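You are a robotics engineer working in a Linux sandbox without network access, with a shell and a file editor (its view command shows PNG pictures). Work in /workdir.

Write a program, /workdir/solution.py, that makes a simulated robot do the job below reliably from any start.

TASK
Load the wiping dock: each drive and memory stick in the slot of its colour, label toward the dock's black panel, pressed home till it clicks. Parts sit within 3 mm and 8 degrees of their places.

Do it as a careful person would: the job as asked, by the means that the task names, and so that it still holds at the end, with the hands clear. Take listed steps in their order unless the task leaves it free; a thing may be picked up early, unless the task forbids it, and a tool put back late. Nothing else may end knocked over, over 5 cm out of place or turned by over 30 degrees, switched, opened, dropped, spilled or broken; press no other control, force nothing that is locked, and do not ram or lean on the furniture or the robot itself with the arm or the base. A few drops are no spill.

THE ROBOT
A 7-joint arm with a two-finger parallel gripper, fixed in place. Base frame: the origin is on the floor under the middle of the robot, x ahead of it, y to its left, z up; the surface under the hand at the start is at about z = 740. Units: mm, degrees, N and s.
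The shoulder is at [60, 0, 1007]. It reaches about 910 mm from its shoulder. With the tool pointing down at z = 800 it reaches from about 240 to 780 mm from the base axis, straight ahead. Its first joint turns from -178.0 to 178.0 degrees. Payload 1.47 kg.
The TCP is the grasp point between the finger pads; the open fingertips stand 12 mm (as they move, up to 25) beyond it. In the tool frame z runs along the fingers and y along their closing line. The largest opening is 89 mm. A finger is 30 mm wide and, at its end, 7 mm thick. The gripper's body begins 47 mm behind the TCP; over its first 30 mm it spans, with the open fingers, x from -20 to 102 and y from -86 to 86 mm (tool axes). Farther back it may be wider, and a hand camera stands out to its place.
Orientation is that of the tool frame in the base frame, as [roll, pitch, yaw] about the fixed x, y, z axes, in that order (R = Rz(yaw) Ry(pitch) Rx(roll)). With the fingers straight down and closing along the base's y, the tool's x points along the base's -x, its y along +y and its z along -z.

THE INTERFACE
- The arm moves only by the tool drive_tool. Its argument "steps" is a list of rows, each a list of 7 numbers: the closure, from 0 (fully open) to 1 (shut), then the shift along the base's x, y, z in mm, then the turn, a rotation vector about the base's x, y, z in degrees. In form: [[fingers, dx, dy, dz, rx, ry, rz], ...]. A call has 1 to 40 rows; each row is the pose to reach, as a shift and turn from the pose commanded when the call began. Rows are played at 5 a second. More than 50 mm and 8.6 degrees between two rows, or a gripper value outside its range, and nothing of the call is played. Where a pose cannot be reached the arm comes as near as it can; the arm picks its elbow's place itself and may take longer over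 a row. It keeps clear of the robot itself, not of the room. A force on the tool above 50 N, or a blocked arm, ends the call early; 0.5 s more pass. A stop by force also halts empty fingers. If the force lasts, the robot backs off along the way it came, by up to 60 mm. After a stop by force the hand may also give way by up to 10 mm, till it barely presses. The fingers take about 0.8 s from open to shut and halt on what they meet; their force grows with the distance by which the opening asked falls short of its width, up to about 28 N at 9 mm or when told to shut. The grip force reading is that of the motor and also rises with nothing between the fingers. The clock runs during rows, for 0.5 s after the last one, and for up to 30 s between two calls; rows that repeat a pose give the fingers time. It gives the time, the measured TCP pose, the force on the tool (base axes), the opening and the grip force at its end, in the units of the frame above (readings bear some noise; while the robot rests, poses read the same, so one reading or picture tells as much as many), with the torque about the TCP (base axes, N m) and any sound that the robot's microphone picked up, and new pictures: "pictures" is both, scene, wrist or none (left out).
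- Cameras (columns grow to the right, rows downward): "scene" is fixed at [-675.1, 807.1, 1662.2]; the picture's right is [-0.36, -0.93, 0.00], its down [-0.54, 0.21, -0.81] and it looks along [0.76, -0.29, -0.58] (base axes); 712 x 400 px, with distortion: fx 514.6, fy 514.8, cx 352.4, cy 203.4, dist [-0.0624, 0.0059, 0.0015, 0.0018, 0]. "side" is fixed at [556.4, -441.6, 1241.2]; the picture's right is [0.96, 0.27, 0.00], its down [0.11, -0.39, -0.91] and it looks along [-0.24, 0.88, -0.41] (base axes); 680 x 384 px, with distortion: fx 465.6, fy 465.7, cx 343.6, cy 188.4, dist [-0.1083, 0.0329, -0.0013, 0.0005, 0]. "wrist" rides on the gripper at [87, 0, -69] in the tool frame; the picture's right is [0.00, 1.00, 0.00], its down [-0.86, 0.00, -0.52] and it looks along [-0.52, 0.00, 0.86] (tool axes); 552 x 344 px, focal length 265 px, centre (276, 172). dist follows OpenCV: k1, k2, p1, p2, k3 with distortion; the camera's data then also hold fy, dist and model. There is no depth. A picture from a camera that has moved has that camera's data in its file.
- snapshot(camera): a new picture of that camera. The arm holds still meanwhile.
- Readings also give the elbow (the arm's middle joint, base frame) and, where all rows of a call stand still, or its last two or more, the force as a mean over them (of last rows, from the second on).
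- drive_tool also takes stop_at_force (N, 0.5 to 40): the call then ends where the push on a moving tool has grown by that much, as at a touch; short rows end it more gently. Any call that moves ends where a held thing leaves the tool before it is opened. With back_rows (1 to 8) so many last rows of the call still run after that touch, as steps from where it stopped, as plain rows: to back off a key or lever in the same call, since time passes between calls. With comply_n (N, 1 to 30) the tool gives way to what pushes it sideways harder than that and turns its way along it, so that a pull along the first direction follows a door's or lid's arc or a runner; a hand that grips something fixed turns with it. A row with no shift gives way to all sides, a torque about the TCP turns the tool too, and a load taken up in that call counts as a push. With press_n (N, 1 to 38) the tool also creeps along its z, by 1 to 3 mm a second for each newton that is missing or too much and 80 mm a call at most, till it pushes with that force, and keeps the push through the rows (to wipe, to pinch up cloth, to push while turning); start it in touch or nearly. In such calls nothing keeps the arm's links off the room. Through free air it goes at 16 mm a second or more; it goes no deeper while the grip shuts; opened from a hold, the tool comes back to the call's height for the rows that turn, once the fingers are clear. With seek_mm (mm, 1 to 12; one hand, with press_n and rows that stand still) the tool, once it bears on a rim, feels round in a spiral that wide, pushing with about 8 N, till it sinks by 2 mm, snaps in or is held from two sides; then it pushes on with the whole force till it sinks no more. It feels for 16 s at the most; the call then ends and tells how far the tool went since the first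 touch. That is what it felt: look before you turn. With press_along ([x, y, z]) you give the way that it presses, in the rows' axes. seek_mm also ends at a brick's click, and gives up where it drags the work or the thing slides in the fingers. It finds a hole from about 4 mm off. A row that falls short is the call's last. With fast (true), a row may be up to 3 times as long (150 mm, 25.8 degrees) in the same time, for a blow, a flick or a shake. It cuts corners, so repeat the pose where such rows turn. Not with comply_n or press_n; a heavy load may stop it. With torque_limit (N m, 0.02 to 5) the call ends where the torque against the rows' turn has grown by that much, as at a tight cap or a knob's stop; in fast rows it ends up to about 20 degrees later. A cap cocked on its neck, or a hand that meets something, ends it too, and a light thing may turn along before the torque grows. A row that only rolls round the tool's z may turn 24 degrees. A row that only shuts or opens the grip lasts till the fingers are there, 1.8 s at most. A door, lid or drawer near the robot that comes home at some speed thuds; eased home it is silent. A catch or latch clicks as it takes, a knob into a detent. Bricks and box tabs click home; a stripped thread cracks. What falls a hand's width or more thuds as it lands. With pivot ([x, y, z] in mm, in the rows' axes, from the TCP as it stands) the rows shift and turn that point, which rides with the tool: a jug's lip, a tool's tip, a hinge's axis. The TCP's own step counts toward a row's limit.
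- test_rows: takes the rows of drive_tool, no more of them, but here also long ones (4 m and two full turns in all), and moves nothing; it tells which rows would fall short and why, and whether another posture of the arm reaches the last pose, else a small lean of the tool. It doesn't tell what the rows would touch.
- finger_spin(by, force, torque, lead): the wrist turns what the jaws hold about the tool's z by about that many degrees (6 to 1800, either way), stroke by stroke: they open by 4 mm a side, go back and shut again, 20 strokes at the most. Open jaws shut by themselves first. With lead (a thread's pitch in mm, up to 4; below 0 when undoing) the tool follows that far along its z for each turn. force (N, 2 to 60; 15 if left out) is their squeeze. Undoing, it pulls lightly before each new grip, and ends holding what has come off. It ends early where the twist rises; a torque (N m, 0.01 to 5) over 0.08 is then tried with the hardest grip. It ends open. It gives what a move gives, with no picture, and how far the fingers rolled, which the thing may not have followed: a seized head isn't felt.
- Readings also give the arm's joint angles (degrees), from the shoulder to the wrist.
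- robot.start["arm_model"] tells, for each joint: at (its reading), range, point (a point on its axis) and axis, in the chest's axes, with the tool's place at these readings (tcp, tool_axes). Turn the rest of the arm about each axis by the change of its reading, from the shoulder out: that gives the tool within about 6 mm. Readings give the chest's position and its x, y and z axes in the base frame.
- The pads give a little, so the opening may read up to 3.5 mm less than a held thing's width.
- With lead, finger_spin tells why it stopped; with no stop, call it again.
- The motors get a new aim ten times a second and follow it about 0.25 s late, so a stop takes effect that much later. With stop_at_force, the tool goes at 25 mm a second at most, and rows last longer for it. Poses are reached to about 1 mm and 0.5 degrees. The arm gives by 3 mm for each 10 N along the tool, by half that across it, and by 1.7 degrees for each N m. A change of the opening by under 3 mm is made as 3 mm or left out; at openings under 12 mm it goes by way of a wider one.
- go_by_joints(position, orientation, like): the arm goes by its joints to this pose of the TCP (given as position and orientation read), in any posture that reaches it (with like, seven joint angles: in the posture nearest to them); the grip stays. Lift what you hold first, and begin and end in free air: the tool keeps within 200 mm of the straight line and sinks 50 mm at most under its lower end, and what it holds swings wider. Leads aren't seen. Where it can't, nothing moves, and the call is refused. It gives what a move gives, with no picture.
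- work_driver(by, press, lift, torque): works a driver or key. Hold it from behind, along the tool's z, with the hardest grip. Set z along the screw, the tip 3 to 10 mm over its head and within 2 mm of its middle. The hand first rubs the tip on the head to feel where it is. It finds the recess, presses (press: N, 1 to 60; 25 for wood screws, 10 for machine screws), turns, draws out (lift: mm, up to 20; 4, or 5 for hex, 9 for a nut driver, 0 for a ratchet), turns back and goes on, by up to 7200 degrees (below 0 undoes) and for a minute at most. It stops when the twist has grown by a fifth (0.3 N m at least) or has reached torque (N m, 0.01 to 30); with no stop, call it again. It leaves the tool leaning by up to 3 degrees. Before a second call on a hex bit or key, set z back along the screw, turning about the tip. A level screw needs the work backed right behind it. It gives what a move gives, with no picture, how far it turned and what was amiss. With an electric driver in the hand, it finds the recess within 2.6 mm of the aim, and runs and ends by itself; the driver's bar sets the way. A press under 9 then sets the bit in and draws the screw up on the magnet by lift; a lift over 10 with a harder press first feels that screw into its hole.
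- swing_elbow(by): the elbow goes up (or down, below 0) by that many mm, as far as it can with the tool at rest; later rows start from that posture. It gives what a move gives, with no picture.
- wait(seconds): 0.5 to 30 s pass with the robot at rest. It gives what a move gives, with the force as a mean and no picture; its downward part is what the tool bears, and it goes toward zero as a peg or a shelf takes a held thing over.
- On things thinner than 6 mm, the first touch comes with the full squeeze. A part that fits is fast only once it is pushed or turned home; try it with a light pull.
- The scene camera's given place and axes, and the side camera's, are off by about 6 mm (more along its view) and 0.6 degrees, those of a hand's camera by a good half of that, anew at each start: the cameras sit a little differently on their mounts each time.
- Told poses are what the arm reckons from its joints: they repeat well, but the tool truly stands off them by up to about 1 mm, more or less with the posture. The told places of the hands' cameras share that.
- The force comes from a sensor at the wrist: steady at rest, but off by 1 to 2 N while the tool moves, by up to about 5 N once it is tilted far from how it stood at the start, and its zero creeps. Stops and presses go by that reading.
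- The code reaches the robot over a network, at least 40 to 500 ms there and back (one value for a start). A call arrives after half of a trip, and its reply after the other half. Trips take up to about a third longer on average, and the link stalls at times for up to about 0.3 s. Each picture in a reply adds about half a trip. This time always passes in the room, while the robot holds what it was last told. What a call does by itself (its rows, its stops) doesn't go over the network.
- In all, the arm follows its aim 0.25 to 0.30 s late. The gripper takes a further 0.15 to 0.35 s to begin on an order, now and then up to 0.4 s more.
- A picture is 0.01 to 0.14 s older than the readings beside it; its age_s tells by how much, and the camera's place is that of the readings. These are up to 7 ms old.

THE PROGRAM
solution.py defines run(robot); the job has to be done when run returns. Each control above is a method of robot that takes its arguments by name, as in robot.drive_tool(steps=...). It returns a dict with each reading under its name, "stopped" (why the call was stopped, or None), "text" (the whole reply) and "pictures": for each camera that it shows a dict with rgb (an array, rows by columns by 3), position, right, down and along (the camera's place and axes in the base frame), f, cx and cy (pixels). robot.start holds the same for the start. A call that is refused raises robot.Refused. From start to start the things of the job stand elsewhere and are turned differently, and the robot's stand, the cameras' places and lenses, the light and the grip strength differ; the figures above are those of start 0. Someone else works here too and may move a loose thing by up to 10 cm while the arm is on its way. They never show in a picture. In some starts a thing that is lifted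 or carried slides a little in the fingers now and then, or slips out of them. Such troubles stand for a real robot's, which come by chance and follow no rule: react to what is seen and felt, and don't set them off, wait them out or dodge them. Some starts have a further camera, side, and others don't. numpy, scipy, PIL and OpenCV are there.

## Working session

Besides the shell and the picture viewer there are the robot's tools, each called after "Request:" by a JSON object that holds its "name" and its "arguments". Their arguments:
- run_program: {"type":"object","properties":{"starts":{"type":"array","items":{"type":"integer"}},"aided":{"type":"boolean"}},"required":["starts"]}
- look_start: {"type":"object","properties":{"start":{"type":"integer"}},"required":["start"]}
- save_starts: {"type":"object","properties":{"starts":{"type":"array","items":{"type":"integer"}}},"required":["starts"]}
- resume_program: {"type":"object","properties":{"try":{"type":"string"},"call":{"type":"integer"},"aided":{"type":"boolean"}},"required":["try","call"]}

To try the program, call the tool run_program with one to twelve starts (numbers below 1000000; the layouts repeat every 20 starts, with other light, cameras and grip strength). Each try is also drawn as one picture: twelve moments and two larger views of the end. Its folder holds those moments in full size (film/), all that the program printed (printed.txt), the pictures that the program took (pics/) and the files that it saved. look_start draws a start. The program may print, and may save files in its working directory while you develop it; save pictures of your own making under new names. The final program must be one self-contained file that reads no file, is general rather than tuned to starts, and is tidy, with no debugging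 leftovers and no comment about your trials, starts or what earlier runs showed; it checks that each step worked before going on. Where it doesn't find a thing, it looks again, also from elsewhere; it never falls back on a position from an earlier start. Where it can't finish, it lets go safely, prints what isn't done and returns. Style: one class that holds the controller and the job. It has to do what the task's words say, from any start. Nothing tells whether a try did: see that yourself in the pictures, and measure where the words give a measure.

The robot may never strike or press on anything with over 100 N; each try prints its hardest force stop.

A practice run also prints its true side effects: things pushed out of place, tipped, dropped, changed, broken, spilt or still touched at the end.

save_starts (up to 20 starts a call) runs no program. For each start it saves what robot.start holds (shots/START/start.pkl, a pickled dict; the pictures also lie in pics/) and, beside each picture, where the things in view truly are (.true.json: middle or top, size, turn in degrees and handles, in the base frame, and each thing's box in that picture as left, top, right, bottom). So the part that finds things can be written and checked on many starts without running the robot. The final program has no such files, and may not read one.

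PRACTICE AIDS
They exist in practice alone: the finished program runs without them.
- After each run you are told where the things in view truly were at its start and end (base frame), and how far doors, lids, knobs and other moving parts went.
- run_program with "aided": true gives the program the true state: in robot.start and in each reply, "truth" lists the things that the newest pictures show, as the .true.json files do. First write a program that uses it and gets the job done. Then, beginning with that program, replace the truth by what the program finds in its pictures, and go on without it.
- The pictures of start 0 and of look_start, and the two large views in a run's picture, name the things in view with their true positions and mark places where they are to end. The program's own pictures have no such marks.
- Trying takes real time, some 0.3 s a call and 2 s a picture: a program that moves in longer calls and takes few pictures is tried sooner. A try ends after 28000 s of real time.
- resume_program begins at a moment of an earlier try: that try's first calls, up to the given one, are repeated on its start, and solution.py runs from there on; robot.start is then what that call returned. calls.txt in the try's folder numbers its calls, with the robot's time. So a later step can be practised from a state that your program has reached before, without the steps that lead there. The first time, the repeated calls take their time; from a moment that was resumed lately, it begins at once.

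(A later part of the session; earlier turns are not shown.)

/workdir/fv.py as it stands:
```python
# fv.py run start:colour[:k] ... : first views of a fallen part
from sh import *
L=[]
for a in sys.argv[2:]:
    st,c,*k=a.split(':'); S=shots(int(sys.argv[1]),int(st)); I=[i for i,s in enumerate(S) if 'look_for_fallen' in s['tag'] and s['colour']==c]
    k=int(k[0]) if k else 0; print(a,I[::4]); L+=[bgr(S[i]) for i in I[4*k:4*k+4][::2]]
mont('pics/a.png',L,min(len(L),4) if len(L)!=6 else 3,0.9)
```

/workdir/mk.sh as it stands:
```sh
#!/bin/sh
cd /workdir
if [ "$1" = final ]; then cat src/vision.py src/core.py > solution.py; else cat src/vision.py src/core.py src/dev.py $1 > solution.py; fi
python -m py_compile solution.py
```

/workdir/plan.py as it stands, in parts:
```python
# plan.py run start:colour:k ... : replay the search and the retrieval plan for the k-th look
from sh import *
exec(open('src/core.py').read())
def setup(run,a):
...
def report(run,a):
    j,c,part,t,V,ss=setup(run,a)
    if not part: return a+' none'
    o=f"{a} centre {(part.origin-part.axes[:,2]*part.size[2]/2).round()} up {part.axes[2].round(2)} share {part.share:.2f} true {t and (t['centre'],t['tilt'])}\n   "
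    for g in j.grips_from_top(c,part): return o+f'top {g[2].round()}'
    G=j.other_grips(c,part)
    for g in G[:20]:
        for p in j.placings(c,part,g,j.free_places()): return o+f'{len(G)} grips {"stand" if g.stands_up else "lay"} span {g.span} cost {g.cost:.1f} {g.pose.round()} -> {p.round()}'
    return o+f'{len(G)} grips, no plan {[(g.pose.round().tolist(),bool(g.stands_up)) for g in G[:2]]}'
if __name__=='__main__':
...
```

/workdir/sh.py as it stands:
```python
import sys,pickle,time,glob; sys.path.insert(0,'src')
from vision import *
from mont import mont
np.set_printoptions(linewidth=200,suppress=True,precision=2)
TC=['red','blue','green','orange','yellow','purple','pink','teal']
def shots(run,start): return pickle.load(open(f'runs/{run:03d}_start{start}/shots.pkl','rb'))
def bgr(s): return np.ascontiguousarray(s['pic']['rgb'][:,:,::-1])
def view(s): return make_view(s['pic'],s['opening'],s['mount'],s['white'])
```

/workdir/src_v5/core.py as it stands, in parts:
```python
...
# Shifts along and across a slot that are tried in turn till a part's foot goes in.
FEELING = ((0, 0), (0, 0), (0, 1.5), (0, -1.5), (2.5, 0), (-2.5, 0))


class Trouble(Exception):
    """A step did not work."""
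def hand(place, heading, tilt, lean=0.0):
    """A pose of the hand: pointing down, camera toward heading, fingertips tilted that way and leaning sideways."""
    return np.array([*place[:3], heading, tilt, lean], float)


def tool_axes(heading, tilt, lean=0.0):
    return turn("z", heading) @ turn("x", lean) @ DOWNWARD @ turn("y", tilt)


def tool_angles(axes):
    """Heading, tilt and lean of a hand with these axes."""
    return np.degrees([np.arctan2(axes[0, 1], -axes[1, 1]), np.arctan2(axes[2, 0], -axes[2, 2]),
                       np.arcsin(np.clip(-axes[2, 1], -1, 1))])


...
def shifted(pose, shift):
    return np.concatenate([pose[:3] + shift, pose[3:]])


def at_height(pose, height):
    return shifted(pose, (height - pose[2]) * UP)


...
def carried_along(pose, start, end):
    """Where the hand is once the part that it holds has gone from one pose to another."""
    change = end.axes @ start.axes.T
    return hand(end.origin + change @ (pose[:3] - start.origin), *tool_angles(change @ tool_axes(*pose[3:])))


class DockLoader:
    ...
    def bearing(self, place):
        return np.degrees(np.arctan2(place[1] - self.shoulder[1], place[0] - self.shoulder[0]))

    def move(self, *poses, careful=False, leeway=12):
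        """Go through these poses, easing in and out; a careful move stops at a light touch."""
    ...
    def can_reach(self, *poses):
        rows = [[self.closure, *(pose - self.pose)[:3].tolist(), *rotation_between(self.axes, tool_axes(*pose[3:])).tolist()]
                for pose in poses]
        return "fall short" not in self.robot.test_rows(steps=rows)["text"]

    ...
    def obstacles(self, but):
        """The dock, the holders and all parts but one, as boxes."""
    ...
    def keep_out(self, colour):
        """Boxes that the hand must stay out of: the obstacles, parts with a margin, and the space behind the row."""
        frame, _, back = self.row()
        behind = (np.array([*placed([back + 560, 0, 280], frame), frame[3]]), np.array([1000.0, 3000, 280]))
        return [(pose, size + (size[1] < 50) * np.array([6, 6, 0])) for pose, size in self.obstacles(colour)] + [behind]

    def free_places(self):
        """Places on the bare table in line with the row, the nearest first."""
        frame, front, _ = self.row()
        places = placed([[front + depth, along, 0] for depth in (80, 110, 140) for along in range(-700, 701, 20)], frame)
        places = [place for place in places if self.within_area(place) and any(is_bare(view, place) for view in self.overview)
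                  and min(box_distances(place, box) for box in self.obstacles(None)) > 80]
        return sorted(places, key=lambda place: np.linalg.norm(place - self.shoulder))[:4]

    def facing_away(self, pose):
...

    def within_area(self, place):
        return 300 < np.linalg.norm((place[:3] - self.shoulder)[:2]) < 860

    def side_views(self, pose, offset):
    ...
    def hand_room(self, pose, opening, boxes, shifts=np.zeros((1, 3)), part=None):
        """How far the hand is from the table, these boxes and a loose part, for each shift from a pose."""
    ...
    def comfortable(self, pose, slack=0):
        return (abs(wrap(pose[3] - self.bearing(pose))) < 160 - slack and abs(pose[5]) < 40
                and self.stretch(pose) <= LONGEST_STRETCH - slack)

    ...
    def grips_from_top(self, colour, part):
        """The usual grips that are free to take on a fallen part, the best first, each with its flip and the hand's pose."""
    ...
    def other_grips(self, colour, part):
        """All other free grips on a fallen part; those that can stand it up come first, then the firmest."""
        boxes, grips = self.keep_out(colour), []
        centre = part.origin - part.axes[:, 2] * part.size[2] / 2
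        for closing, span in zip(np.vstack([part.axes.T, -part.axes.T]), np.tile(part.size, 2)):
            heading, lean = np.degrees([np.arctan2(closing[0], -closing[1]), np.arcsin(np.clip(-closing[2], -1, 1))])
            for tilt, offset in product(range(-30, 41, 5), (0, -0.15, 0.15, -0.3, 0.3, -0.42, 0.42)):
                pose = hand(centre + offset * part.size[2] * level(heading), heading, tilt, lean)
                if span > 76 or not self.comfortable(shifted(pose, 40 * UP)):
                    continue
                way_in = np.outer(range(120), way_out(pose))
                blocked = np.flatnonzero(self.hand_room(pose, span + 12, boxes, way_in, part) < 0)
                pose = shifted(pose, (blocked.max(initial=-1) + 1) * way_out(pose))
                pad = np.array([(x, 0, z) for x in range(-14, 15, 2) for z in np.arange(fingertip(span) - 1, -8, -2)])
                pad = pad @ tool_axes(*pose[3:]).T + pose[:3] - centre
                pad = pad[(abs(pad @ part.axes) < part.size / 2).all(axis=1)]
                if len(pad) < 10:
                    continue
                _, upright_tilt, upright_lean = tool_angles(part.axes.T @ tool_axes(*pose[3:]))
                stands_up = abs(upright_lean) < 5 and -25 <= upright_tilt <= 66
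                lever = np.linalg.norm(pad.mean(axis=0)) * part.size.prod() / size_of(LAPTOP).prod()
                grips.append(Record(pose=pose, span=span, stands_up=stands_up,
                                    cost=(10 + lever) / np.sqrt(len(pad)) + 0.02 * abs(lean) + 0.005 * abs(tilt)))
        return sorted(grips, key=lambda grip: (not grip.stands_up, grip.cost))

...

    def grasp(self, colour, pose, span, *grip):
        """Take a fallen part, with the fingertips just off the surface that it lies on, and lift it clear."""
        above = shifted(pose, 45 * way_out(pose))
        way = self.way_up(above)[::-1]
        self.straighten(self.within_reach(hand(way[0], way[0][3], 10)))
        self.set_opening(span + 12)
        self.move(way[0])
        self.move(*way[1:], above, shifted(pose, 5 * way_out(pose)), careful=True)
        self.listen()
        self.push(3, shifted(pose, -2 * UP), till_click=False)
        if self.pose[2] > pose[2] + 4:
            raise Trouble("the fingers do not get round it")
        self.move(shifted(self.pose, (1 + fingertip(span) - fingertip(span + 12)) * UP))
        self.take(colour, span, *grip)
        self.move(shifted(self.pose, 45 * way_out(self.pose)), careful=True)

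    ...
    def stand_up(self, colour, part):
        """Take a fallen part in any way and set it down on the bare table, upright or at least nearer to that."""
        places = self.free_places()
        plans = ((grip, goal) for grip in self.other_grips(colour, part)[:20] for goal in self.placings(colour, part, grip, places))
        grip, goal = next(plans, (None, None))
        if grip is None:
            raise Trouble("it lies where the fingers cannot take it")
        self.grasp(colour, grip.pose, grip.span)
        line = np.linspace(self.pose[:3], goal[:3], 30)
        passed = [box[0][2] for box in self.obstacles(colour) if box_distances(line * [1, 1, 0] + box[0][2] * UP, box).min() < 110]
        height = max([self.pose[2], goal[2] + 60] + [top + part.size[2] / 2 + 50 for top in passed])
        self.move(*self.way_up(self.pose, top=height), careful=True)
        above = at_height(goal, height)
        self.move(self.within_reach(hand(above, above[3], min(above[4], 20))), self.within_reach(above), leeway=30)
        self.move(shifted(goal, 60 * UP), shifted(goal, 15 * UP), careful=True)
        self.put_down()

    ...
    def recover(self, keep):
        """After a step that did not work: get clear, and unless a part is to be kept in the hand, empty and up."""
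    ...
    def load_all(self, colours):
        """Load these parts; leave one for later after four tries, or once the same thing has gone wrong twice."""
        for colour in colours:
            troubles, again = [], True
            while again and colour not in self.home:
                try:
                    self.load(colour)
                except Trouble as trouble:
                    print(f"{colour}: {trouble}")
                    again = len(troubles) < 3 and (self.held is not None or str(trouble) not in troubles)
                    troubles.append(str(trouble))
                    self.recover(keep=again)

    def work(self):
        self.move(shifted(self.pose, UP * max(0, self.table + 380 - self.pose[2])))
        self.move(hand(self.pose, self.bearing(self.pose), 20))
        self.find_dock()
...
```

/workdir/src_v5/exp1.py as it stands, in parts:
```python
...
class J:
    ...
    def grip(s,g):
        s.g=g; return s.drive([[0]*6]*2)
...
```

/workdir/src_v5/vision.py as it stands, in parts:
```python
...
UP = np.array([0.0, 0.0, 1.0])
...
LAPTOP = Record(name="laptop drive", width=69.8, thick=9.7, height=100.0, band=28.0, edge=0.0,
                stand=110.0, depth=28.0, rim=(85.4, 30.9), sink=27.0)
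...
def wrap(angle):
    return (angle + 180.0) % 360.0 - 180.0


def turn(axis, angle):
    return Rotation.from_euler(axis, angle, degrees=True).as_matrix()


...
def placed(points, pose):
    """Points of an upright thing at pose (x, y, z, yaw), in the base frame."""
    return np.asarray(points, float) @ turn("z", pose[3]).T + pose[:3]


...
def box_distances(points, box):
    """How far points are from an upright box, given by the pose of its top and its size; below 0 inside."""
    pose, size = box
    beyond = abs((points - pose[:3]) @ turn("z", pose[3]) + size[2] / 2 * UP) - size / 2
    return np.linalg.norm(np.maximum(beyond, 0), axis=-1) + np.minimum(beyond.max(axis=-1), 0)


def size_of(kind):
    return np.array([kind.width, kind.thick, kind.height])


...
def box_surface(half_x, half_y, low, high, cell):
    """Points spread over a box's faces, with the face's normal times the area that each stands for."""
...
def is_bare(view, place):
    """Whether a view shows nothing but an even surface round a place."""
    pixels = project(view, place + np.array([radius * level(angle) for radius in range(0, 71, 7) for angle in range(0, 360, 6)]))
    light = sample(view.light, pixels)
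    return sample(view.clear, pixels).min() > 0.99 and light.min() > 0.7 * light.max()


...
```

Request:
{"name": "run_program", "arguments": {"starts": [8,10,19,4], "aided": true}}

```text
start 8: the program ran to its end; ended at 1360 s after 804 calls; force stops 0; side effects: none; picture: runs/019_start8/film.png
truly, at the start (base frame, mm): wiping dock middle [397.0, 489.0, 771.0], turned -46.0 degrees; desktop drive middle [111.0, 654.0, 823.0], turned 72.0 degrees; desktop drive middle [177.0, 631.0, 823.0], turned -108.0 degrees; laptop drive middle [607.0, 287.0, 800.0], turned -162.0 degrees; laptop drive middle [625.0, 230.0, 800.0], turned 18.0 degrees; memory stick middle [544.0, 188.0, 786.0], turned -162.0 degrees; memory stick middle [516.0, 274.0, 786.0], turned 18.0 degrees; memory stick middle [557.0, 145.0, 786.0], turned 18.0 degrees; memory stick middle [530.0, 231.0, 786.0], turned -162.0 degrees; drive holder middle [144.0, 642.0, 755.0], turned -18.0 degrees
truly, at the end (base frame, mm): wiping dock middle [397.0, 489.0, 771.0], turned -46.0 degrees; desktop drive middle [111.0, 654.0, 823.0], turned 72.0 degrees; desktop drive middle [177.0, 631.0, 823.0], turned -108.0 degrees; laptop drive middle [425.0, 504.0, 824.0], turned -46.0 degrees; laptop drive middle [546.0, 354.0, 761.0], turned -50.0 degrees; memory stick middle [474.0, 452.0, 818.0], turned -46.0 degrees; memory stick middle [507.0, 417.0, 818.0], turned -47.0 degrees; memory stick middle [430.0, 411.0, 818.0], turned -46.0 degrees; memory stick middle [519.0, 258.0, 774.0], turned -157.0 degrees; stick holder middle [593.0, 232.0, 755.0], turned -73.0 degrees; mailer leaflet middle [721.0, 452.0, 873.0], turned 135.0 degrees
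truly, parts that move: mailer tuck flap turns from 90 (shut) to 0 (open) degrees: -0 at the start, -0 to -0 on the way, -0 at the end; mailer right lid wing turns from 90 (shut) to 0 (open) degrees: 0 at the start, 0 to 0 on the way, 0 at the end
Not done: teal memory stick, orange laptop drive, blue desktop drive, red desktop drive

start 10: the program ran to its end; ended at 1078 s after 597 calls; force stops 0; side effects: none; picture: runs/019_start10/film.png
truly, at the start (base frame, mm): wiping dock middle [393.0, 495.0, 771.0], turned -47.0 degrees; desktop drive middle [115.0, 722.0, 823.0], turned 72.0 degrees; desktop drive middle [182.0, 701.0, 823.0], turned -108.0 degrees; laptop drive middle [596.0, 340.0, 800.0], turned -131.0 degrees; laptop drive middle [641.0, 300.0, 800.0], turned 49.0 degrees; memory stick middle [594.0, 222.0, 786.0], turned -131.0 degrees; memory stick middle [525.0, 281.0, 786.0], turned 49.0 degrees; memory stick middle [628.0, 193.0, 786.0], turned 49.0 degrees; memory stick middle [560.0, 252.0, 786.0], turned -131.0 degrees; stick holder middle [614.0, 284.0, 755.0], turned -41.0 degrees
truly, at the end (base frame, mm): wiping dock middle [393.0, 495.0, 771.0], turned -47.0 degrees; desktop drive middle [115.0, 722.0, 823.0], turned 72.0 degrees; desktop drive middle [182.0, 701.0, 823.0], turned -108.0 degrees; laptop drive middle [421.0, 509.0, 824.0], turned -47.0 degrees; laptop drive middle [377.0, 468.0, 824.0], turned -47.0 degrees; memory stick middle [469.0, 456.0, 818.0], turned -47.0 degrees; memory stick middle [502.0, 421.0, 818.0], turned -47.0 degrees; memory stick middle [425.0, 416.0, 818.0], turned -48.0 degrees; memory stick middle [458.0, 379.0, 818.0], turned -47.0 degrees; dock leaflet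 middle [380.0, 816.0, 873.0], turned -51.0 degrees; mailer leaflet middle [721.0, 523.0, 873.0], turned 135.0 degrees; stick holder middle [615.0, 284.0, 755.0], turned -40.0 degrees
Not done: blue desktop drive, red desktop drive

start 19: the program ran to its end; ended at 1922 s after 921 calls; force stops 0; side effects: none; picture: runs/019_start19/film.png
truly, at the start (base frame, mm): wiping dock middle [331.0, 535.0, 771.0], turned 146.0 degrees; desktop drive middle [117.0, 738.0, 823.0], turned 55.0 degrees; desktop drive middle [174.0, 697.0, 823.0], turned -125.0 degrees; laptop drive middle [597.0, 375.0, 800.0], turned -144.0 degrees; laptop drive middle [632.0, 326.0, 800.0], turned 36.0 degrees; memory stick middle [568.0, 261.0, 786.0], turned -144.0 degrees; memory stick middle [515.0, 334.0, 786.0], turned 36.0 degrees; memory stick middle [594.0, 225.0, 786.0], turned 36.0 degrees; memory stick middle [541.0, 298.0, 786.0], turned -144.0 degrees; drive holder middle [146.0, 717.0, 755.0], turned -35.0 degrees
truly, at the end (base frame, mm): wiping dock middle [355.0, 596.0, 771.0], turned 149.0 degrees; desktop drive middle [117.0, 738.0, 823.0], turned 55.0 degrees; desktop drive middle [174.0, 697.0, 823.0], turned -125.0 degrees; laptop drive middle [333.0, 574.0, 824.0], turned 149.0 degrees; laptop drive middle [363.0, 626.0, 824.0], turned 149.0 degrees; memory stick middle [271.0, 611.0, 818.0], turned 149.0 degrees; memory stick middle [230.0, 635.0, 818.0], turned 149.0 degrees; memory stick middle [476.0, 436.0, 749.0], turned 171.0 degrees; memory stick middle [778.0, 131.0, 744.0], turned 28.0 degrees; stick holder middle [602.0, 316.0, 755.0], turned -54.0 degrees
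truly, parts that move: mailer tuck flap turns from 90 (shut) to 0 (open) degrees: -0 at the start, -0 to -0 on the way, -0 at the end
Not done: teal memory stick, pink memory stick, blue desktop drive, red desktop drive

start 4: the program ran to its end; ended at 956 s after 531 calls; force stops 0; side effects: none; picture: runs/019_start4/film.png
truly, at the start (base frame, mm): wiping dock middle [347.0, 394.0, 771.0], turned 136.0 degrees; desktop drive middle [129.0, 608.0, 823.0], turned 40.0 degrees; desktop drive middle [174.0, 555.0, 823.0], turned -140.0 degrees; laptop drive middle [583.0, 227.0, 800.0], turned -120.0 degrees; laptop drive middle [635.0, 197.0, 800.0], turned 60.0 degrees; memory stick middle [604.0, 111.0, 786.0], turned -120.0 degrees; memory stick middle [525.0, 156.0, 786.0], turned 60.0 degrees; memory stick middle [643.0, 89.0, 786.0], turned 60.0 degrees; memory stick middle [564.0, 134.0, 786.0], turned -120.0 degrees; stick holder middle [611.0, 176.0, 755.0], turned -30.0 degrees
truly, at the end (base frame, mm): wiping dock middle [347.0, 394.0, 771.0], turned 136.0 degrees; desktop drive middle [129.0, 608.0, 823.0], turned 40.0 degrees; desktop drive middle [174.0, 555.0, 823.0], turned -140.0 degrees; laptop drive middle [321.0, 378.0, 824.0], turned 136.0 degrees; laptop drive middle [362.0, 421.0, 824.0], turned 136.0 degrees; memory stick middle [269.0, 428.0, 818.0], turned 136.0 degrees; memory stick middle [235.0, 461.0, 818.0], turned 135.0 degrees; memory stick middle [311.0, 470.0, 818.0], turned 136.0 degrees; memory stick middle [276.0, 505.0, 818.0], turned 135.0 degrees; drive holder middle [151.0, 582.0, 755.0], turned -50.0 degrees; dock leaflet middle [362.0, 719.0, 873.0], turned -47.0 degrees
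Not done: blue desktop drive, red desktop drive
```

```bash
cd /workdir; for s in 8 19 10 4; do echo "== $s"; OMP_NUM_THREADS=1 python story.py 19 $s | cut -c1-150 | uniq | head -44; done
```

```text
== 8
DROP yellow [526. 332. 874. 133.  14.  -0.] 827
  look yellow [527 331 768 0 -47] shot16
    #79 take_upright/grasp/take [526 332 784] [-47 12 0] F[0 0 1] op 9.2
DROP pink [529. 207. 882.  13.  14.  -0.] 839
  look pink [526 222 796 26 14] [528 236 787 13 -162] shot36
  !! pink it lies where the fingers cannot take it
  look pink [526 222 796 26 14] [528 236 787 13 -162] shot40
  !! pink it lies where the fingers cannot take it
  !! teal the hand was stopped on its way @#214 pick [529 239 825] [16 14 0] F[0 -1 1]
  !! teal the hand was stopped on its way @#228 pick [525 245 828] [13 14 0] F[1 -1 1]
DROP orange [505. 292. 898. -40.  14.  -0.] 827
  look orange [546 354 761 97 -50] shot65
  !! orange it lies where the fingers cannot take it
  look orange [546 354 761 97 -50] shot77
  !! orange it lies where the fingers cannot take it
  look pink [526 243 790 24 -163] [521 232 796 27 15] shot81
  !! pink it lies where the fingers cannot take it
  look pink [526 243 790 24 -163] [521 232 796 27 15] shot85
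  !! pink it lies where the fingers cannot take it
  !! teal the hand was stopped on its way @#466 pick [523 252 826] [12 14 0] F[0 0 2]
  !! teal it is no longer where it was @#483 pick [518 261 858] [-6 14 0] F[0 0 0]
  !! teal it is no longer where it was @#501 pick [518 258 859] [9 14 0] F[0 0 0]
  look orange [546 354 761 97 -50] shot138
  !! orange it lies where the fingers cannot take it
  look orange [546 354 761 97 -50] shot142
  !! orange it lies where the fingers cannot take it
  look pink [524 247 789 36 -162] [521 228 790 48 16] shot146
    #549 stand_up/grasp/take [519 246 821] [111 15 9] F[0 0 0] op 0.0
  !! pink the fingers missed it @#550 stand_up/grasp/take [519 246 821] [111 15 9] F[0 0 0]
  look pink [528 200 774 90 15] [518 258 774 90 -157] shot150
    #575 stand_up/grasp/take [528 201 799] [105 -25 0] F[-2 -1 6] op 18.8
    #588 stand_up/put_down/let_go [671 72 766] [10 65 0] F[0 0 0]
  look pink [696 76 768 0 -80] [519 258 774 90 -157] shot154
    #624 stand_up/grasp/take [695 77 765] [101 0 0] F[1 0 2] op 8.8
    #639 stand_up/put_down/let_go [695 76 765] [10 0 0] F[0 1 2]
  look pink [519 258 774 90 -157] [695 76 768 0 -170] shot162
    #668 take_upright/grasp/take [694 76 781] [8 12 0] F[0 -1 0] op 9.2
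  !! teal it was not found
  !! teal it is no longer where it was @#765 pick [520 254 1046] [12 14 0] F[0 0 0]
  !! teal it is no longer where it was @#779 pick [517 260 1048] [10 14 0] F[0 0 0]
  look orange [546 354 761 97 -50] shot201
  !! orange it lies where the fingers cannot take it
  look orange [546 354 761 97 -50] shot205
  !! orange it lies where the fingers cannot take it
== 19
DROP teal [516. 356. 886.  35.  14.  -0.] 840
  look teal [521 427 744 90 109] shot16
    #91 stand_up/grasp/take [523 428 766] [-161 0 0] F[0 0 4] op 19.2
    #107 stand_up/put_down/let_go [714 185 765] [50 0 0] F[-1 1 2]
  look teal [715 186 744 90 -40] shot28
    #132 stand_up/grasp/take [718 186 770] [-130 -25 0] F[0 -1 3] op 19.2
    #147 stand_up/put_down/let_go [690 176 766] [20 65 0] F[0 0 0]
  !! teal the dock is no longer where it was @#161 look_for_fallen/rise [671 56 1086] [16 31 0] F[-1 0 0]
  look teal [691 176 744 90 110] shot41
    #199 stand_up/grasp/take [693 176 767] [20 5 0] F[0 0 2] op 18.9
    #213 stand_up/put_down/let_go [771 132 767] [40 5 0] F[0 -2 2]
  look teal [770 131 744 90 130] shot45
    #238 stand_up/grasp/take [771 133 769] [-141 -25 0] F[-2 1 3] op 19.2
    #253 stand_up/put_down/let_go [747 137 764] [-10 65 0] F[0 -2 3]
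  look teal [772 132 768 0 -100] shot49
  !! teal it lies where the fingers cannot take it
  look teal [772 132 768 0 -100] shot53
  !! teal it lies where the fingers cannot take it
DROP pink [545. 395. 893. 149.  32.  -0.] 854
  look pink [772 132 768 0 -100] [476 436 749 90 171] shot62
  !! pink it lies where the fingers cannot take it
  look pink [772 132 768 0 -100] [476 436 749 90 171] shot74
  !! pink it lies where the fingers cannot take it
DROP orange [555. 456. 902. 104.  14.  -0.] 827
  look orange [554 455 790 0 104] shot97
    #491 take_upright/grasp/take [556 456 811] [104 12 0] F[-1 0 1] op 9.6
  look teal [772 132 768 0 -100] [476 436 749 90 171] shot113
    #629 stand_up/grasp/take [772 124 768] [-102 -10 0] F[0 -1 2] op 8.7
  !! teal the arm fell short of a pose @#634 stand_up [764 125 827] [-70 -10 0] F[-1 0 0]
    #664 recover/put_down/let_go [764 124 767] [169 -10 0] F[-2 -2 3]
  look teal [761 176 744 90 24] [476 436 749 90 171] shot121
    #706 stand_up/grasp/take [764 178 763] [21 5 0] F[-2 0 3] op 56.4
    #717 stand_up/put_down/let_go [771 133 762] [30 5 0] F[-1 0 0]
  look teal [769 131 744 90 32] [476 436 749 90 171] shot125
    #743 stand_up/grasp/take [772 134 769] [122 -25 0] F[0 0 4] op 19.2
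  !! teal the arm fell short of a pose @#748 stand_up [757 135 828] [37 19 -51] F[-1 -1 1]
    #781 recover/put_down/let_go [756 134 769] [36 20 -52] F[0 -1 3]
  look teal [789 131 744 90 -27] [476 436 749 90 171] shot129
  !! teal it lies where the fingers cannot take it
  look teal [789 131 744 90 -27] [476 436 749 90 171] shot133
  !! teal it lies where the fingers cannot take it
  look pink [789 131 744 90 -27] [476 436 749 90 171] shot137
  !! pink it lies where the fingers cannot take it
  look pink [789 131 744 90 -27] [476 436 749 90 171] shot141
== 10
DROP yellow [519. 359. 870. 133.  14.  -0.] 827
  look yellow [500 336 744 90 -152] shot16
    #80 stand_up/grasp/take [500 336 766] [-61 0 0] F[0 0 3] op 18.9
    #96 stand_up/put_down/let_go [729 150 765] [100 0 0] F[1 0 3]
  look yellow [729 151 744 90 10] shot20
    #122 stand_up/grasp/take [731 151 770] [100 -25 0] F[-1 0 4] op 18.9
    #136 stand_up/put_down/let_go [704 140 766] [20 65 0] F[0 0 1]
  look yellow [729 150 768 3 -70] shot24
    #172 stand_up/grasp/take [730 151 766] [110 0 0] F[0 0 0] op 8.8
    #186 stand_up/put_down/let_go [728 150 766] [10 0 0] F[0 -1 1]
  look yellow [728 150 768 0 -170] shot32
    #215 take_upright/grasp/take [728 151 783] [7 12 0] F[0 0 0] op 9.1
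DROP teal [473. 318. 870. 132.  14.   0.] 827
  look teal [474 318 768 0 -48] shot60
    #412 take_upright/grasp/take [474 318 783] [-51 12 0] F[0 0 0] op 9.1
DROP orange [492. 299. 900. -48.  14.  -0.] 827
  look orange [476 305 811 30 -48] shot80
    #548 take_upright/grasp/take [469 315 828] [-49 42 -1] F[-1 0 0] op 9.6
== 4
DROP teal [531. 183. 921. -19.  14.  -0.] 875
  look teal [531 183 798 0 161] shot16
    #79 stand_up/grasp/take [530 184 806] [72 -5 0] F[0 0 2] op 19.2
    #93 stand_up/put_down/let_go [742 28 774] [0 -5 0] F[0 0 0]
  look teal [740 28 768 0 90] shot20
    #128 stand_up/grasp/take [739 29 765] [91 0 0] F[0 0 0] op 8.9
    #144 stand_up/put_down/let_go [742 28 765] [0 0 0] F[1 2 2]
  look teal [742 28 768 0 0] shot28
    #173 take_upright/grasp/take [741 29 784] [-2 12 0] F[0 0 0] op 9.2
DROP yellow [527. 162. 874. -33.  14.   0.] 828
  look yellow [528 162 798 0 147] shot55
    #355 take_upright/grasp/take [528 162 812] [-33 16 0] F[0 0 0] op 8.9
DROP green [558. 223. 901.  22.  14.   0.] 828
  look green [557 223 820 0 -158] shot75
    #492 take_upright/grasp/take [557 224 840] [22 12 0] F[0 0 0] op 9.7
```

```bash
cd /workdir && OMP_NUM_THREADS=1 python fv.py 19 8:orange:0 8:pink:0; OMP_NUM_THREADS=1 python plan.py 19 8:orange:0 8:pink:0 19:pink:0 | cut -c1-220; for s in 8 10 19 4; do stat -c '%y' runs/019_start$s/log.txt; done; for s in 37 21; do stat -c '%y' runs/018_start$s/film.png; done; grep -h -o "^   > [a-z_]* .* [0-9.]*s$" runs/019_start10/log.txt | awk '{t[$2]+=$NF; n[$2]++} END{for(k in t) print k,n[k],t[k]}'
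```

```text
8:orange:0 [65, 69, 73, 77, 138, 142, 201, 205]
8:pink:0 [36, 40, 81, 85, 146, 150, 154, 162]
8:orange:0 centre [544. 357. 763.] up [-0.33  0.91 -0.25] share 0.77 true ([546.0, 354.0, 761.0], 97)
   0 grips, no plan []
8:pink:0 centre [524. 227. 806.] up [-0.02  0.43 -0.9 ] share 0.89 true ([526.0, 222.0, 796.0], 26)
   202 grips, no plan [([521.0, 237.0, 828.0, 16.0, 10.0, -25.0], False), ([521.0, 238.0, 829.0, 16.0, 5.0, -25.0], False)]
19:pink:0 centre [478. 436. 749.] up [-1.  0.  0.] share 0.84 true ([476.0, 436.0, 749.0], 90)
   128 grips lay span 8.0 cost 0.9 [478. 436. 767.  -9.  -5.  -0.] -> [727. 172. 767. -30.  -5.   0.]
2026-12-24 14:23:52.368916939 +0000
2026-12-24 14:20:44.983148452 +0000
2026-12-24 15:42:25.299812683 +0000
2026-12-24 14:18:02.035256493 +0000
1970-01-01 00:00:00.000000000 +0000
1970-01-01 00:00:00.000000000 +0000
fit_held 20 22.3
label_evidence 12 0
find_standing 19 1.9
search_dock 3 4.1
fit_dock 29 6.8
```

View /workdir/pics/a.png

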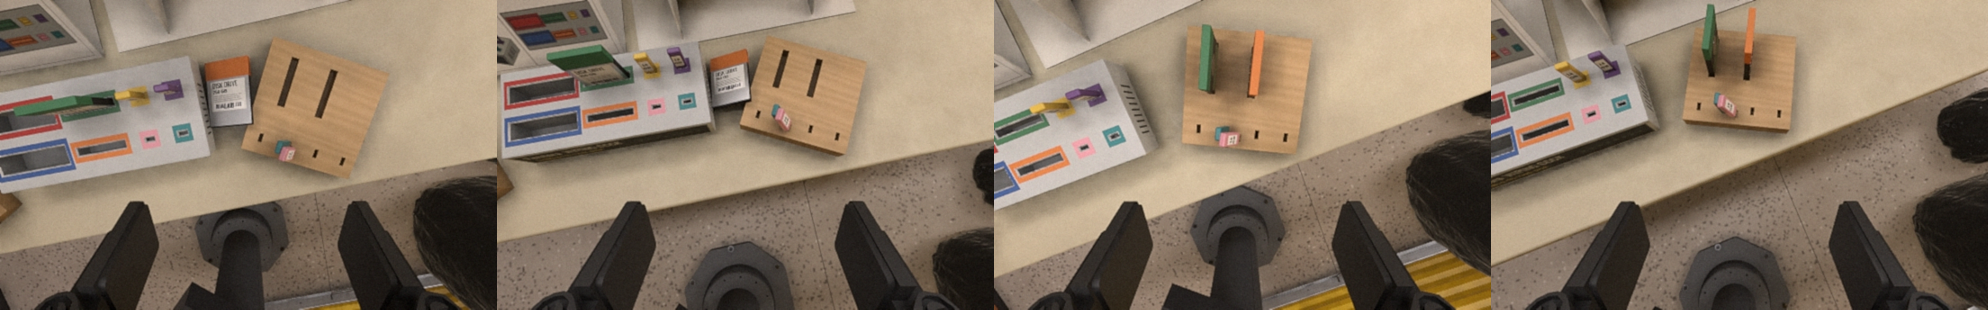

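```bash
cd /workdir && python - <<'EOF'
p='src/core.py'; s=open(p).read()
s=s.replace('''FEELING = ((0, 0), (0, 0), (0, 1.5), (0, -1.5), (2.5, 0), (-2.5, 0))
''','''FEELING = ((0, 0), (0, 0), (0, 1.5), (0, -1.5), (2.5, 0), (-2.5, 0))
# The ways that a part can be set down: upright, or lying on one of its four sides.
RESTS = [np.eye(3)] + [turn(axis, angle) for axis in "xy" for angle in (-90, 90)]
''')
old=s[s.index("                _, upright_tilt, upright_lean = tool_angles("):s.index("    def grasp(")]
new='''                angles = [tool_angles(rest @ part.axes.T @ tool_axes(*pose[3:])) for rest in RESTS]
                rests = [index for index, (_, tilted, leaning) in enumerate(angles) if abs(leaning) < 5 and -26 < tilted < 66]
                lever = np.linalg.norm(pad.mean(axis=0)) * part.size.prod() / size_of(LAPTOP).prod()
                grips += [Record(pose=pose, span=span, rest=RESTS[index], stands_up=index == 0,
                                 cost=(10 + lever) / np.sqrt(len(pad)) + 0.02 * abs(lean) + 0.005 * abs(tilt))
                          for index in rests]
        return sorted(grips, key=lambda grip: (not grip.stands_up, grip.cost))

    def placings(self, colour, part, grip, places):
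        """Poses of the hand that set a part down on one of these places, such that the next grip is in easy reach."""
        boxes, options = self.keep_out(colour), []
        outline = box_surface(*part.size[:2] / 2, 8 - part.size[2], 0, 10)[0]
        for (rank, place), yaw in product(enumerate(places), range(0, 360, 10)):
            axes = turn("z", yaw) @ grip.rest
            centre = place + abs(axes[2]) @ part.size / 2 * UP
            goal = Record(axes=axes, origin=centre + axes[:, 2] * part.size[2] / 2, size=part.size)
            pose = carried_along(grip.pose, part, goal)
            swing = abs(wrap(pose[3] - self.bearing(pose)))
            if (self.comfortable(shifted(pose, 60 * UP)) and (swing < 40 or pose[4] < 42)
                    and self.hand_room(shifted(pose, (0 if grip.stands_up else 12) * UP), grip.span + 10, boxes)[0] > 0
                    and min(box_distances(outline @ axes.T + goal.origin + 8 * UP, box).min() for box in boxes) > 5):
                options.append((swing + 10 * rank, pose, goal))
        for _, pose, goal in sorted(options, key=lambda option: option[0])[:40]:
            if grip.stands_up:
                next_grips = (pose for _, _, pose in self.grips_from_top(colour, goal))
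            else:
                lengthwise = np.degrees(np.arctan2(goal.axes[1, 2], goal.axes[0, 2]))
                next_grips = [hand(goal.origin - goal.axes[:, 2] * part.size[2] / 2 + 25 * UP, lengthwise, -25)]
            if (any(self.comfortable(shifted(next_grip, 50 * UP), slack=10) for next_grip in next_grips)
                    and self.can_reach(at_height(pose, self.table + 150), pose)):
                yield pose

'''
s=s.replace(old,new)
old=s[s.index("        places = self.free_places()\n"):s.index("        grip, goal = next(plans")]
new='''        grips = self.other_grips(colour, part)
        grips = [grip for grip in grips if grip.stands_up][:15] + [grip for grip in grips if not grip.stands_up][:15]
        on_dock = placed([[along, 0, 0] for along in (50, 7, 100, -30)], self.dock)
        plans = ((grip, goal) for places in (self.free_places(), on_dock) for grip in grips
                 for goal in self.placings(colour, part, grip, places))
'''
s=s.replace(old,new)
s=s.replace('''set it down on the bare table, upright or at least nearer to that."""''','''set it down where there is room, upright or at least nearer to that."""''')
old=s[s.index("        above = at_height(goal, height)\n"):s.index("        self.move(shifted(goal, 60 * UP), shifted(goal, 15 * UP), careful=True)")]
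new='''        goal[3] = self.bearing(goal) + wrap(goal[3] - self.bearing(goal))
        way = np.linspace(self.pose, hand(at_height(goal, height), goal[3], min(goal[4], 20)), 9)[1:]
        self.move(*map(self.within_reach, [*way, at_height(goal, height)]), leeway=30)
'''
s=s.replace(old,new)
s=s.replace('''        places = [place for place in places if self.within_area(place) and any(is_bare(view, place) for view in self.overview)
                  and min(box_distances(place, box) for box in self.obstacles(None)) > 80]
        return sorted(places, key=lambda place: np.linalg.norm(place - self.shoulder))[:4]
''','''        places = [place for place in places if self.within_area(place, 705) and any(is_bare(view, place) for view in self.overview)
                  and min(box_distances(place, box) for box in self.obstacles(None)) > 80]
        return sorted(places, key=lambda place: np.linalg.norm(place - self.shoulder))[:4]
''')
s=s.replace('''    def within_area(self, place):
        return 300 < np.linalg.norm((place[:3] - self.shoulder)[:2]) < 860
''','''    def within_area(self, place, radius=860):
        return 300 < np.linalg.norm((place[:3] - self.shoulder)[:2]) < radius
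''')
s=s.replace('''                    self.recover(keep=again)

''','''                    self.recover(keep=again)
            if colour in self.stands and colour not in self.inserted:
                self.fallen.setdefault(colour, self.stands[colour][:3])

''')
s=s.replace('''        """Load these parts; leave one for later after four tries, or once the same thing has gone wrong twice."""''','''        """Load these parts in turn.

        After four tries, or once the same thing has gone wrong twice, a part is left for later, to be
        searched for afresh as if it had fallen.
        """''')
open(p,'w').write(s)
p='plan.py'; s=open(p).read()
s=s.replace('''    for g in G[:20]:
        for p in j.placings(c,part,g,j.free_places()): return''','''    G=[g for g in G if g.stands_up][:15]+[g for g in G if not g.stands_up][:15]; t0=time.time()
    for P in ([] if os.environ.get('NOTABLE') else j.free_places(),placed([[a,0,0] for a in (50,7,100,-30)],j.dock)):
      for g in G:
        for p in j.placings(c,part,g,P): return''').replace("from sh import *","from sh import *\nimport os").replace("-> {p.round()}'","-> {p.round()} {time.time()-t0:.0f}s'").replace("no plan {","no plan {time.time()-t0:.0f}s {")
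open(p,'w').write(s)
EOF
export OMP_NUM_THREADS=1; python plan.py 19 8:pink:0 19:pink:0 19:teal:0 19:teal:1 19:teal:5 10:yellow:0 10:yellow:1 10:yellow:2 | cut -c1-160 | grep -v centre;  NOTABLE=1 python plan.py 19 19:pink:0 19:teal:0 19:teal:1 10:yellow:1 | cut -c1-160| grep -v centre; NOTABLE=1 python plan.py 17 13:orange:0 13:green:4 | cut -c1-160
```

```text
   15 grips lay span 18.1 cost 2.4 [525. 227. 844. 106.  40.   1.] -> [704. 110. 760.  80. -25.  -0.] 3s
   20 grips lay span 8.0 cost 0.9 [478. 436. 767.  -9.  -5.  -0.] -> [727. 172. 767. -30.  -5.   0.] 1s
   15 grips lay span 18.1 cost 1.3 [ 523.  428.  766. -160.    0.   -0.] -> [714. 184. 766.  50.   0.  -0.] 1s
   15 grips lay span 18.1 cost 1.3 [ 523.  428.  766. -161.    0.   -0.] -> [714. 184. 766.  50.  -0.  -0.] 1s
   15 grips lay span 18.1 cost 1.3 [693. 177. 766.  20.   0.  -0.] -> [727. 173. 766. -20.  -0.  -0.] 2s
   15 grips lay span 18.1 cost 1.3 [499. 336. 766. -61.   0.  -0.] -> [729. 150. 766. 100.   0.   0.] 2s
   23 grips stand span 18.1 cost 2.4 [731. 151. 770. 100. -25.  -0.] -> [705. 141. 768.  20.  65.   0.] 2s
   top [731. 151. 787. -70.  12.  -0.]
   20 grips lay span 8.0 cost 0.9 [478. 436. 767.  -9.  -5.  -0.] -> [312. 622. 829. 100.  -5.   0.] 0s
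   15 grips lay span 18.1 cost 1.3 [523. 428. 766.  20.   0.   0.] -> [290. 565. 828.  20.  -0.   0.] 0s
   15 grips lay span 18.1 cost 1.3 [ 523.  428.  766. -161.    0.   -0.] -> [290. 565. 828. 100.  -0.  -0.] 0s
   23 grips stand span 18.1 cost 2.4 [731. 151. 770. 100. -25.  -0.] -> [412. 438. 830.  50.  65.   0.] 0s
13:orange:0 centre [457. 251. 772.] up [-0. -1.  0.] share 0.86 true ([455.0, 249.0, 775.0], 90)
   29 grips stand span 69.8 cost 2.1 [457. 251. 790.  29. -25.   0.] -> [297. 398. 851.  60.  65.  -0.] 0s
13:green:4 centre [378. 246. 745.] up [ 0.  1. -0.] share 0.91 true ([378.0, 244.0, 745.0], 90)
   20 grips stand span 69.8 cost 5.4 [386. 217. 760. -74. -25.   0.] -> [322. 359. 881.  50.  65.   0.] 0s
```

```bash
cd /workdir && sed -i 's/outline = box_surface(\*part.size\[:2\] \/ 2, 8 - part.size\[2\], 0, 10)\[0\]/outline = box_surface(*part.size[:2] \/ 2, -part.size[2], 0, 10)[0]/' src/core.py && grep -n "outline = " src/core.py && ./mk.sh
```

```text
747:        outline = box_surface(*part.size[:2] / 2, -part.size[2], 0, 10)[0]
```

Request:
{"name": "run_program", "arguments": {"starts": [42,43,44,45,46,47], "aided": true}}

```text
start 42: the program ran to its end; ended at 1080 s after 515 calls; force stops 0; side effects: none; picture: runs/020_start42/film.png
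truly, at the start (base frame, mm): wiping dock middle [348.0, 471.0, 771.0], turned -72.0 degrees; desktop drive middle [137.0, 718.0, 823.0], turned 43.0 degrees; desktop drive middle [185.0, 667.0, 823.0], turned -137.0 degrees; laptop drive middle [570.0, 318.0, 800.0], turned -124.0 degrees; laptop drive middle [620.0, 284.0, 800.0], turned 56.0 degrees; memory stick middle [582.0, 202.0, 786.0], turned -124.0 degrees; memory stick middle [507.0, 252.0, 786.0], turned 56.0 degrees; memory stick middle [619.0, 176.0, 786.0], turned 56.0 degrees; memory stick middle [544.0, 227.0, 786.0], turned -124.0 degrees
truly, at the end (base frame, mm): wiping dock middle [348.0, 471.0, 771.0], turned -72.0 degrees; desktop drive middle [346.0, 570.0, 836.0], turned -72.0 degrees; desktop drive middle [289.0, 551.0, 836.0], turned -72.0 degrees; laptop drive middle [379.0, 473.0, 824.0], turned -72.0 degrees; laptop drive middle [322.0, 454.0, 824.0], turned -72.0 degrees; memory stick middle [402.0, 404.0, 818.0], turned -71.0 degrees; memory stick middle [417.0, 358.0, 818.0], turned -71.0 degrees; memory stick middle [345.0, 386.0, 818.0], turned -72.0 degrees; memory stick middle [360.0, 340.0, 818.0], turned -71.0 degrees; stick holder middle [595.0, 265.0, 755.0], turned -34.0 degrees; mailer leaflet middle [685.0, 487.0, 873.0], turned 135.0 degrees
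truly, parts that move: mailer tuck flap turns from 90 (shut) to 0 (open) degrees: -0 at the start, -0 to -0 on the way, -0 at the end
All eight parts clicked home.
t 1079.7 calls 515

start 43: the program ran to its end; ended at 852 s after 536 calls; force stops 0; side effects: none; picture: runs/020_start43/film.png
truly, at the start (base frame, mm): wiping dock middle [401.0, 500.0, 771.0], turned -30.0 degrees; desktop drive middle [162.0, 795.0, 823.0], turned 61.0 degrees; desktop drive middle [223.0, 760.0, 823.0], turned -119.0 degrees; laptop drive middle [592.0, 332.0, 800.0], turned -147.0 degrees; laptop drive middle [625.0, 282.0, 800.0], turned 33.0 degrees; memory stick middle [557.0, 220.0, 786.0], turned -147.0 degrees; memory stick middle [508.0, 295.0, 786.0], turned 33.0 degrees; memory stick middle [582.0, 182.0, 786.0], turned 33.0 degrees; memory stick middle [533.0, 258.0, 786.0], turned -147.0 degrees; stick holder middle [594.0, 274.0, 755.0], turned -57.0 degrees
truly, at the end (base frame, mm): wiping dock middle [401.0, 500.0, 771.0], turned -30.0 degrees; desktop drive middle [334.0, 574.0, 836.0], turned -30.0 degrees; desktop drive middle [304.0, 522.0, 836.0], turned -30.0 degrees; laptop drive middle [423.0, 522.0, 824.0], turned -30.0 degrees; laptop drive middle [393.0, 470.0, 824.0], turned -30.0 degrees; memory stick middle [486.0, 486.0, 818.0], turned -30.0 degrees; memory stick middle [527.0, 462.0, 818.0], turned -30.0 degrees; memory stick middle [455.0, 435.0, 818.0], turned -31.0 degrees; memory stick middle [497.0, 410.0, 818.0], turned -30.0 degrees; mailer leaflet middle [721.0, 523.0, 873.0], turned 135.0 degrees; stick holder middle [594.0, 274.0, 755.0], turned -57.0 degrees; dock leaflet middle [411.0, 835.0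, 873.0], turned -45.0 degrees
truly, parts that move: mailer tuck flap turns from 90 (shut) to 0 (open) degrees: -0 at the start, -0 to -0 on the way, -0 at the end
All eight parts clicked home.
t 851.9 calls 536

start 44: the program ran to its end; ended at 875 s after 464 calls; force stops 0; side effects: none; picture: runs/020_start44/film.png
truly, at the start (base frame, mm): wiping dock middle [347.0, 394.0, 771.0], turned 136.0 degrees; desktop drive middle [129.0, 608.0, 823.0], turned 40.0 degrees; desktop drive middle [174.0, 555.0, 823.0], turned -140.0 degrees; laptop drive middle [583.0, 227.0, 800.0], turned -120.0 degrees; laptop drive middle [635.0, 197.0, 800.0], turned 60.0 degrees; memory stick middle [604.0, 111.0, 786.0], turned -120.0 degrees; memory stick middle [525.0, 156.0, 786.0], turned 60.0 degrees; memory stick middle [643.0, 89.0, 786.0], turned 60.0 degrees; memory stick middle [564.0, 134.0, 786.0], turned -120.0 degrees; stick holder middle [611.0, 176.0, 755.0], turned -30.0 degrees; mailer leaflet middle [685.0, 417.0, 873.0], turned 135.0 degrees
truly, at the end (base frame, mm): wiping dock middle [347.0, 393.0, 771.0], turned 136.0 degrees; desktop drive middle [394.0, 306.0, 836.0], turned 136.0 degrees; desktop drive middle [436.0, 349.0, 836.0], turned 136.0 degrees; laptop drive middle [320.0, 378.0, 824.0], turned 135.0 degrees; laptop drive middle [362.0, 421.0, 824.0], turned 136.0 degrees; memory stick middle [269.0, 428.0, 818.0], turned 135.0 degrees; memory stick middle [234.0, 462.0, 818.0], turned 135.0 degrees; memory stick middle [311.0, 471.0, 818.0], turned 136.0 degrees; memory stick middle [276.0, 505.0, 818.0], turned 136.0 degrees; drive holder middle [151.0, 581.0, 755.0], turned -50.0 degrees
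truly, parts that move: mailer tuck flap turns from 90 (shut) to 0 (open) degrees: -0 at the start, -0 to -0 on the way, -0 at the end
All eight parts clicked home.
t 874.6 calls 464

start 45: the program ran to its end; ended at 746 s after 452 calls; force stops 0; side effects: none; picture: runs/020_start45/film.png
truly, at the start (base frame, mm): wiping dock middle [321.0, 322.0, 771.0], turned -51.0 degrees; desktop drive middle [76.0, 508.0, 823.0], turned 68.0 degrees; desktop drive middle [141.0, 481.0, 823.0], turned -112.0 degrees; laptop drive middle [490.0, 153.0, 800.0], turned -134.0 degrees; laptop drive middle [533.0, 111.0, 800.0], turned 46.0 degrees; memory stick middle [482.0, 36.0, 786.0], turned -134.0 degrees; memory stick middle [417.0, 99.0, 786.0], turned 46.0 degrees; memory stick middle [514.0, 5.0, 786.0], turned 46.0 degrees; memory stick middle [449.0, 67.0, 786.0], turned -134.0 degrees; dock leaflet middle [329.0, 624.0, 873.0], turned -44.0 degrees; drive holder middle [109.0, 495.0, 755.0], turned -22.0 degrees; mailer leaflet middle [650.0, 311.0, 873.0], turned 135.0 degrees; stick holder middle [505.0, 96.0, 755.0], turned -44.0 degrees
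truly, at the end (base frame, mm): wiping dock middle [321.0, 322.0, 771.0], turned -51.0 degrees; desktop drive middle [284.0, 415.0, 836.0], turned -51.0 degrees; desktop drive middle [238.0, 377.0, 836.0], turned -51.0 degrees; laptop drive middle [349.0, 334.0, 824.0], turned -51.0 degrees; laptop drive middle [302.0, 297.0, 824.0], turned -51.0 degrees; memory stick middle [395.0, 278.0, 818.0], turned -51.0 degrees; memory stick middle [425.0, 241.0, 818.0], turned -51.0 degrees; memory stick middle [347.0, 241.0, 818.0], turned -51.0 degrees; memory stick middle [378.0, 203.0, 818.0], turned -51.0 degrees; stick holder middle [505.0, 96.0, 755.0], turned -44.0 degrees
truly, parts that move: mailer tuck flap turns from 90 (shut) to 0 (open) degrees: -0 at the start, -0 to -0 on the way, -0 at the end
All eight parts clicked home.
t 745.5 calls 452

start 46: the program ran to its end; ended at 833 s after 481 calls; force stops 0; side effects: none; picture: runs/020_start46/film.png
truly, at the start (base frame, mm): wiping dock middle [299.0, 408.0, 771.0], turned -48.0 degrees; desktop drive middle [88.0, 626.0, 823.0], turned 31.0 degrees; desktop drive middle [124.0, 566.0, 823.0], turned -149.0 degrees; laptop drive middle [531.0, 232.0, 800.0], turned -150.0 degrees; laptop drive middle [561.0, 180.0, 800.0], turned 30.0 degrees; memory stick middle [491.0, 122.0, 786.0], turned -150.0 degrees; memory stick middle [446.0, 200.0, 786.0], turned 30.0 degrees; memory stick middle [513.0, 83.0, 786.0], turned 30.0 degrees; memory stick middle [468.0, 161.0, 786.0], turned -150.0 degrees; stick holder middle [530.0, 174.0, 755.0], turned -60.0 degrees; mailer leaflet middle [615.0, 417.0, 873.0], turned 135.0 degrees
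truly, at the end (base frame, mm): wiping dock middle [299.0, 408.0, 771.0], turned -48.0 degrees; desktop drive middle [258.0, 498.0, 836.0], turned -48.0 degrees; desktop drive middle [213.0, 458.0, 836.0], turned -48.0 degrees; laptop drive middle [327.0, 422.0, 824.0], turned -48.0 degrees; laptop drive middle [282.0, 382.0, 824.0], turned -48.0 degrees; memory stick middle [375.0, 368.0, 818.0], turned -48.0 degrees; memory stick middle [407.0, 332.0, 818.0], turned -48.0 degrees; memory stick middle [330.0, 328.0, 818.0], turned -49.0 degrees; memory stick middle [362.0, 292.0, 818.0], turned -48.0 degrees; stick holder middle [530.0, 173.0, 755.0], turned -60.0 degrees; mailer leaflet middle [615.0, 417.0, 873.0], turned 135.0 degrees
truly, parts that move: mailer tuck flap turns from 90 (shut) to 0 (open) degrees: -0 at the start, -0 to -0 on the way, -0 at the end
All eight parts clicked home.
t 833.4 calls 481

start 47: the program ran to its end; ended at 765 s after 449 calls; force stops 0; side effects: none; picture: runs/020_start47/film.png
truly, at the start (base frame, mm): wiping dock middle [450.0, 330.0, 771.0], turned -37.0 degrees; desktop drive middle [229.0, 607.0, 823.0], turned 44.0 degrees; desktop drive middle [277.0, 556.0, 823.0], turned -136.0 degrees; laptop drive middle [618.0, 168.0, 800.0], turned -137.0 degrees; laptop drive middle [659.0, 125.0, 800.0], turned 43.0 degrees; memory stick middle [604.0, 52.0, 786.0], turned -137.0 degrees; memory stick middle [542.0, 117.0, 786.0], turned 43.0 degrees; memory stick middle [635.0, 19.0, 786.0], turned 43.0 degrees; memory stick middle [573.0, 85.0, 786.0], turned -137.0 degrees; drive holder middle [253.0, 582.0, 755.0], turned -46.0 degrees; dock leaflet middle [439.0, 657.0, 873.0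], turned -45.0 degrees
truly, at the end (base frame, mm): wiping dock middle [450.0, 330.0, 771.0], turned -37.0 degrees; desktop drive middle [391.0, 411.0, 836.0], turned -37.0 degrees; desktop drive middle [356.0, 363.0, 836.0], turned -37.0 degrees; laptop drive middle [474.0, 350.0, 824.0], turned -37.0 degrees; laptop drive middle [438.0, 301.0, 824.0], turned -37.0 degrees; memory stick middle [532.0, 307.0, 818.0], turned -37.0 degrees; memory stick middle [571.0, 278.0, 818.0], turned -37.0 degrees; memory stick middle [496.0, 259.0, 818.0], turned -37.0 degrees; memory stick middle [535.0, 230.0, 818.0], turned -37.0 degrees; stick holder middle [630.0, 112.0, 755.0], turned -47.0 degrees; mailer leaflet middle [756.0, 346.0, 873.0], turned 135.0 degrees
truly, parts that move: mailer left lid wing turns from 90 (shut) to 0 (open) degrees: 0 at the start, 0 to 0 on the way, 0 at the end; mailer lid turns from 90 (shut) to 0 (open) degrees: -0 at the start, -0 to -0 on the way, -0 at the end; mailer tuck flap turns from 90 (shut) to 0 (open) degrees: -0 at the start, -0 to -0 on the way, -0 at the end
All eight parts clicked home.
t 765.1 calls 449
```

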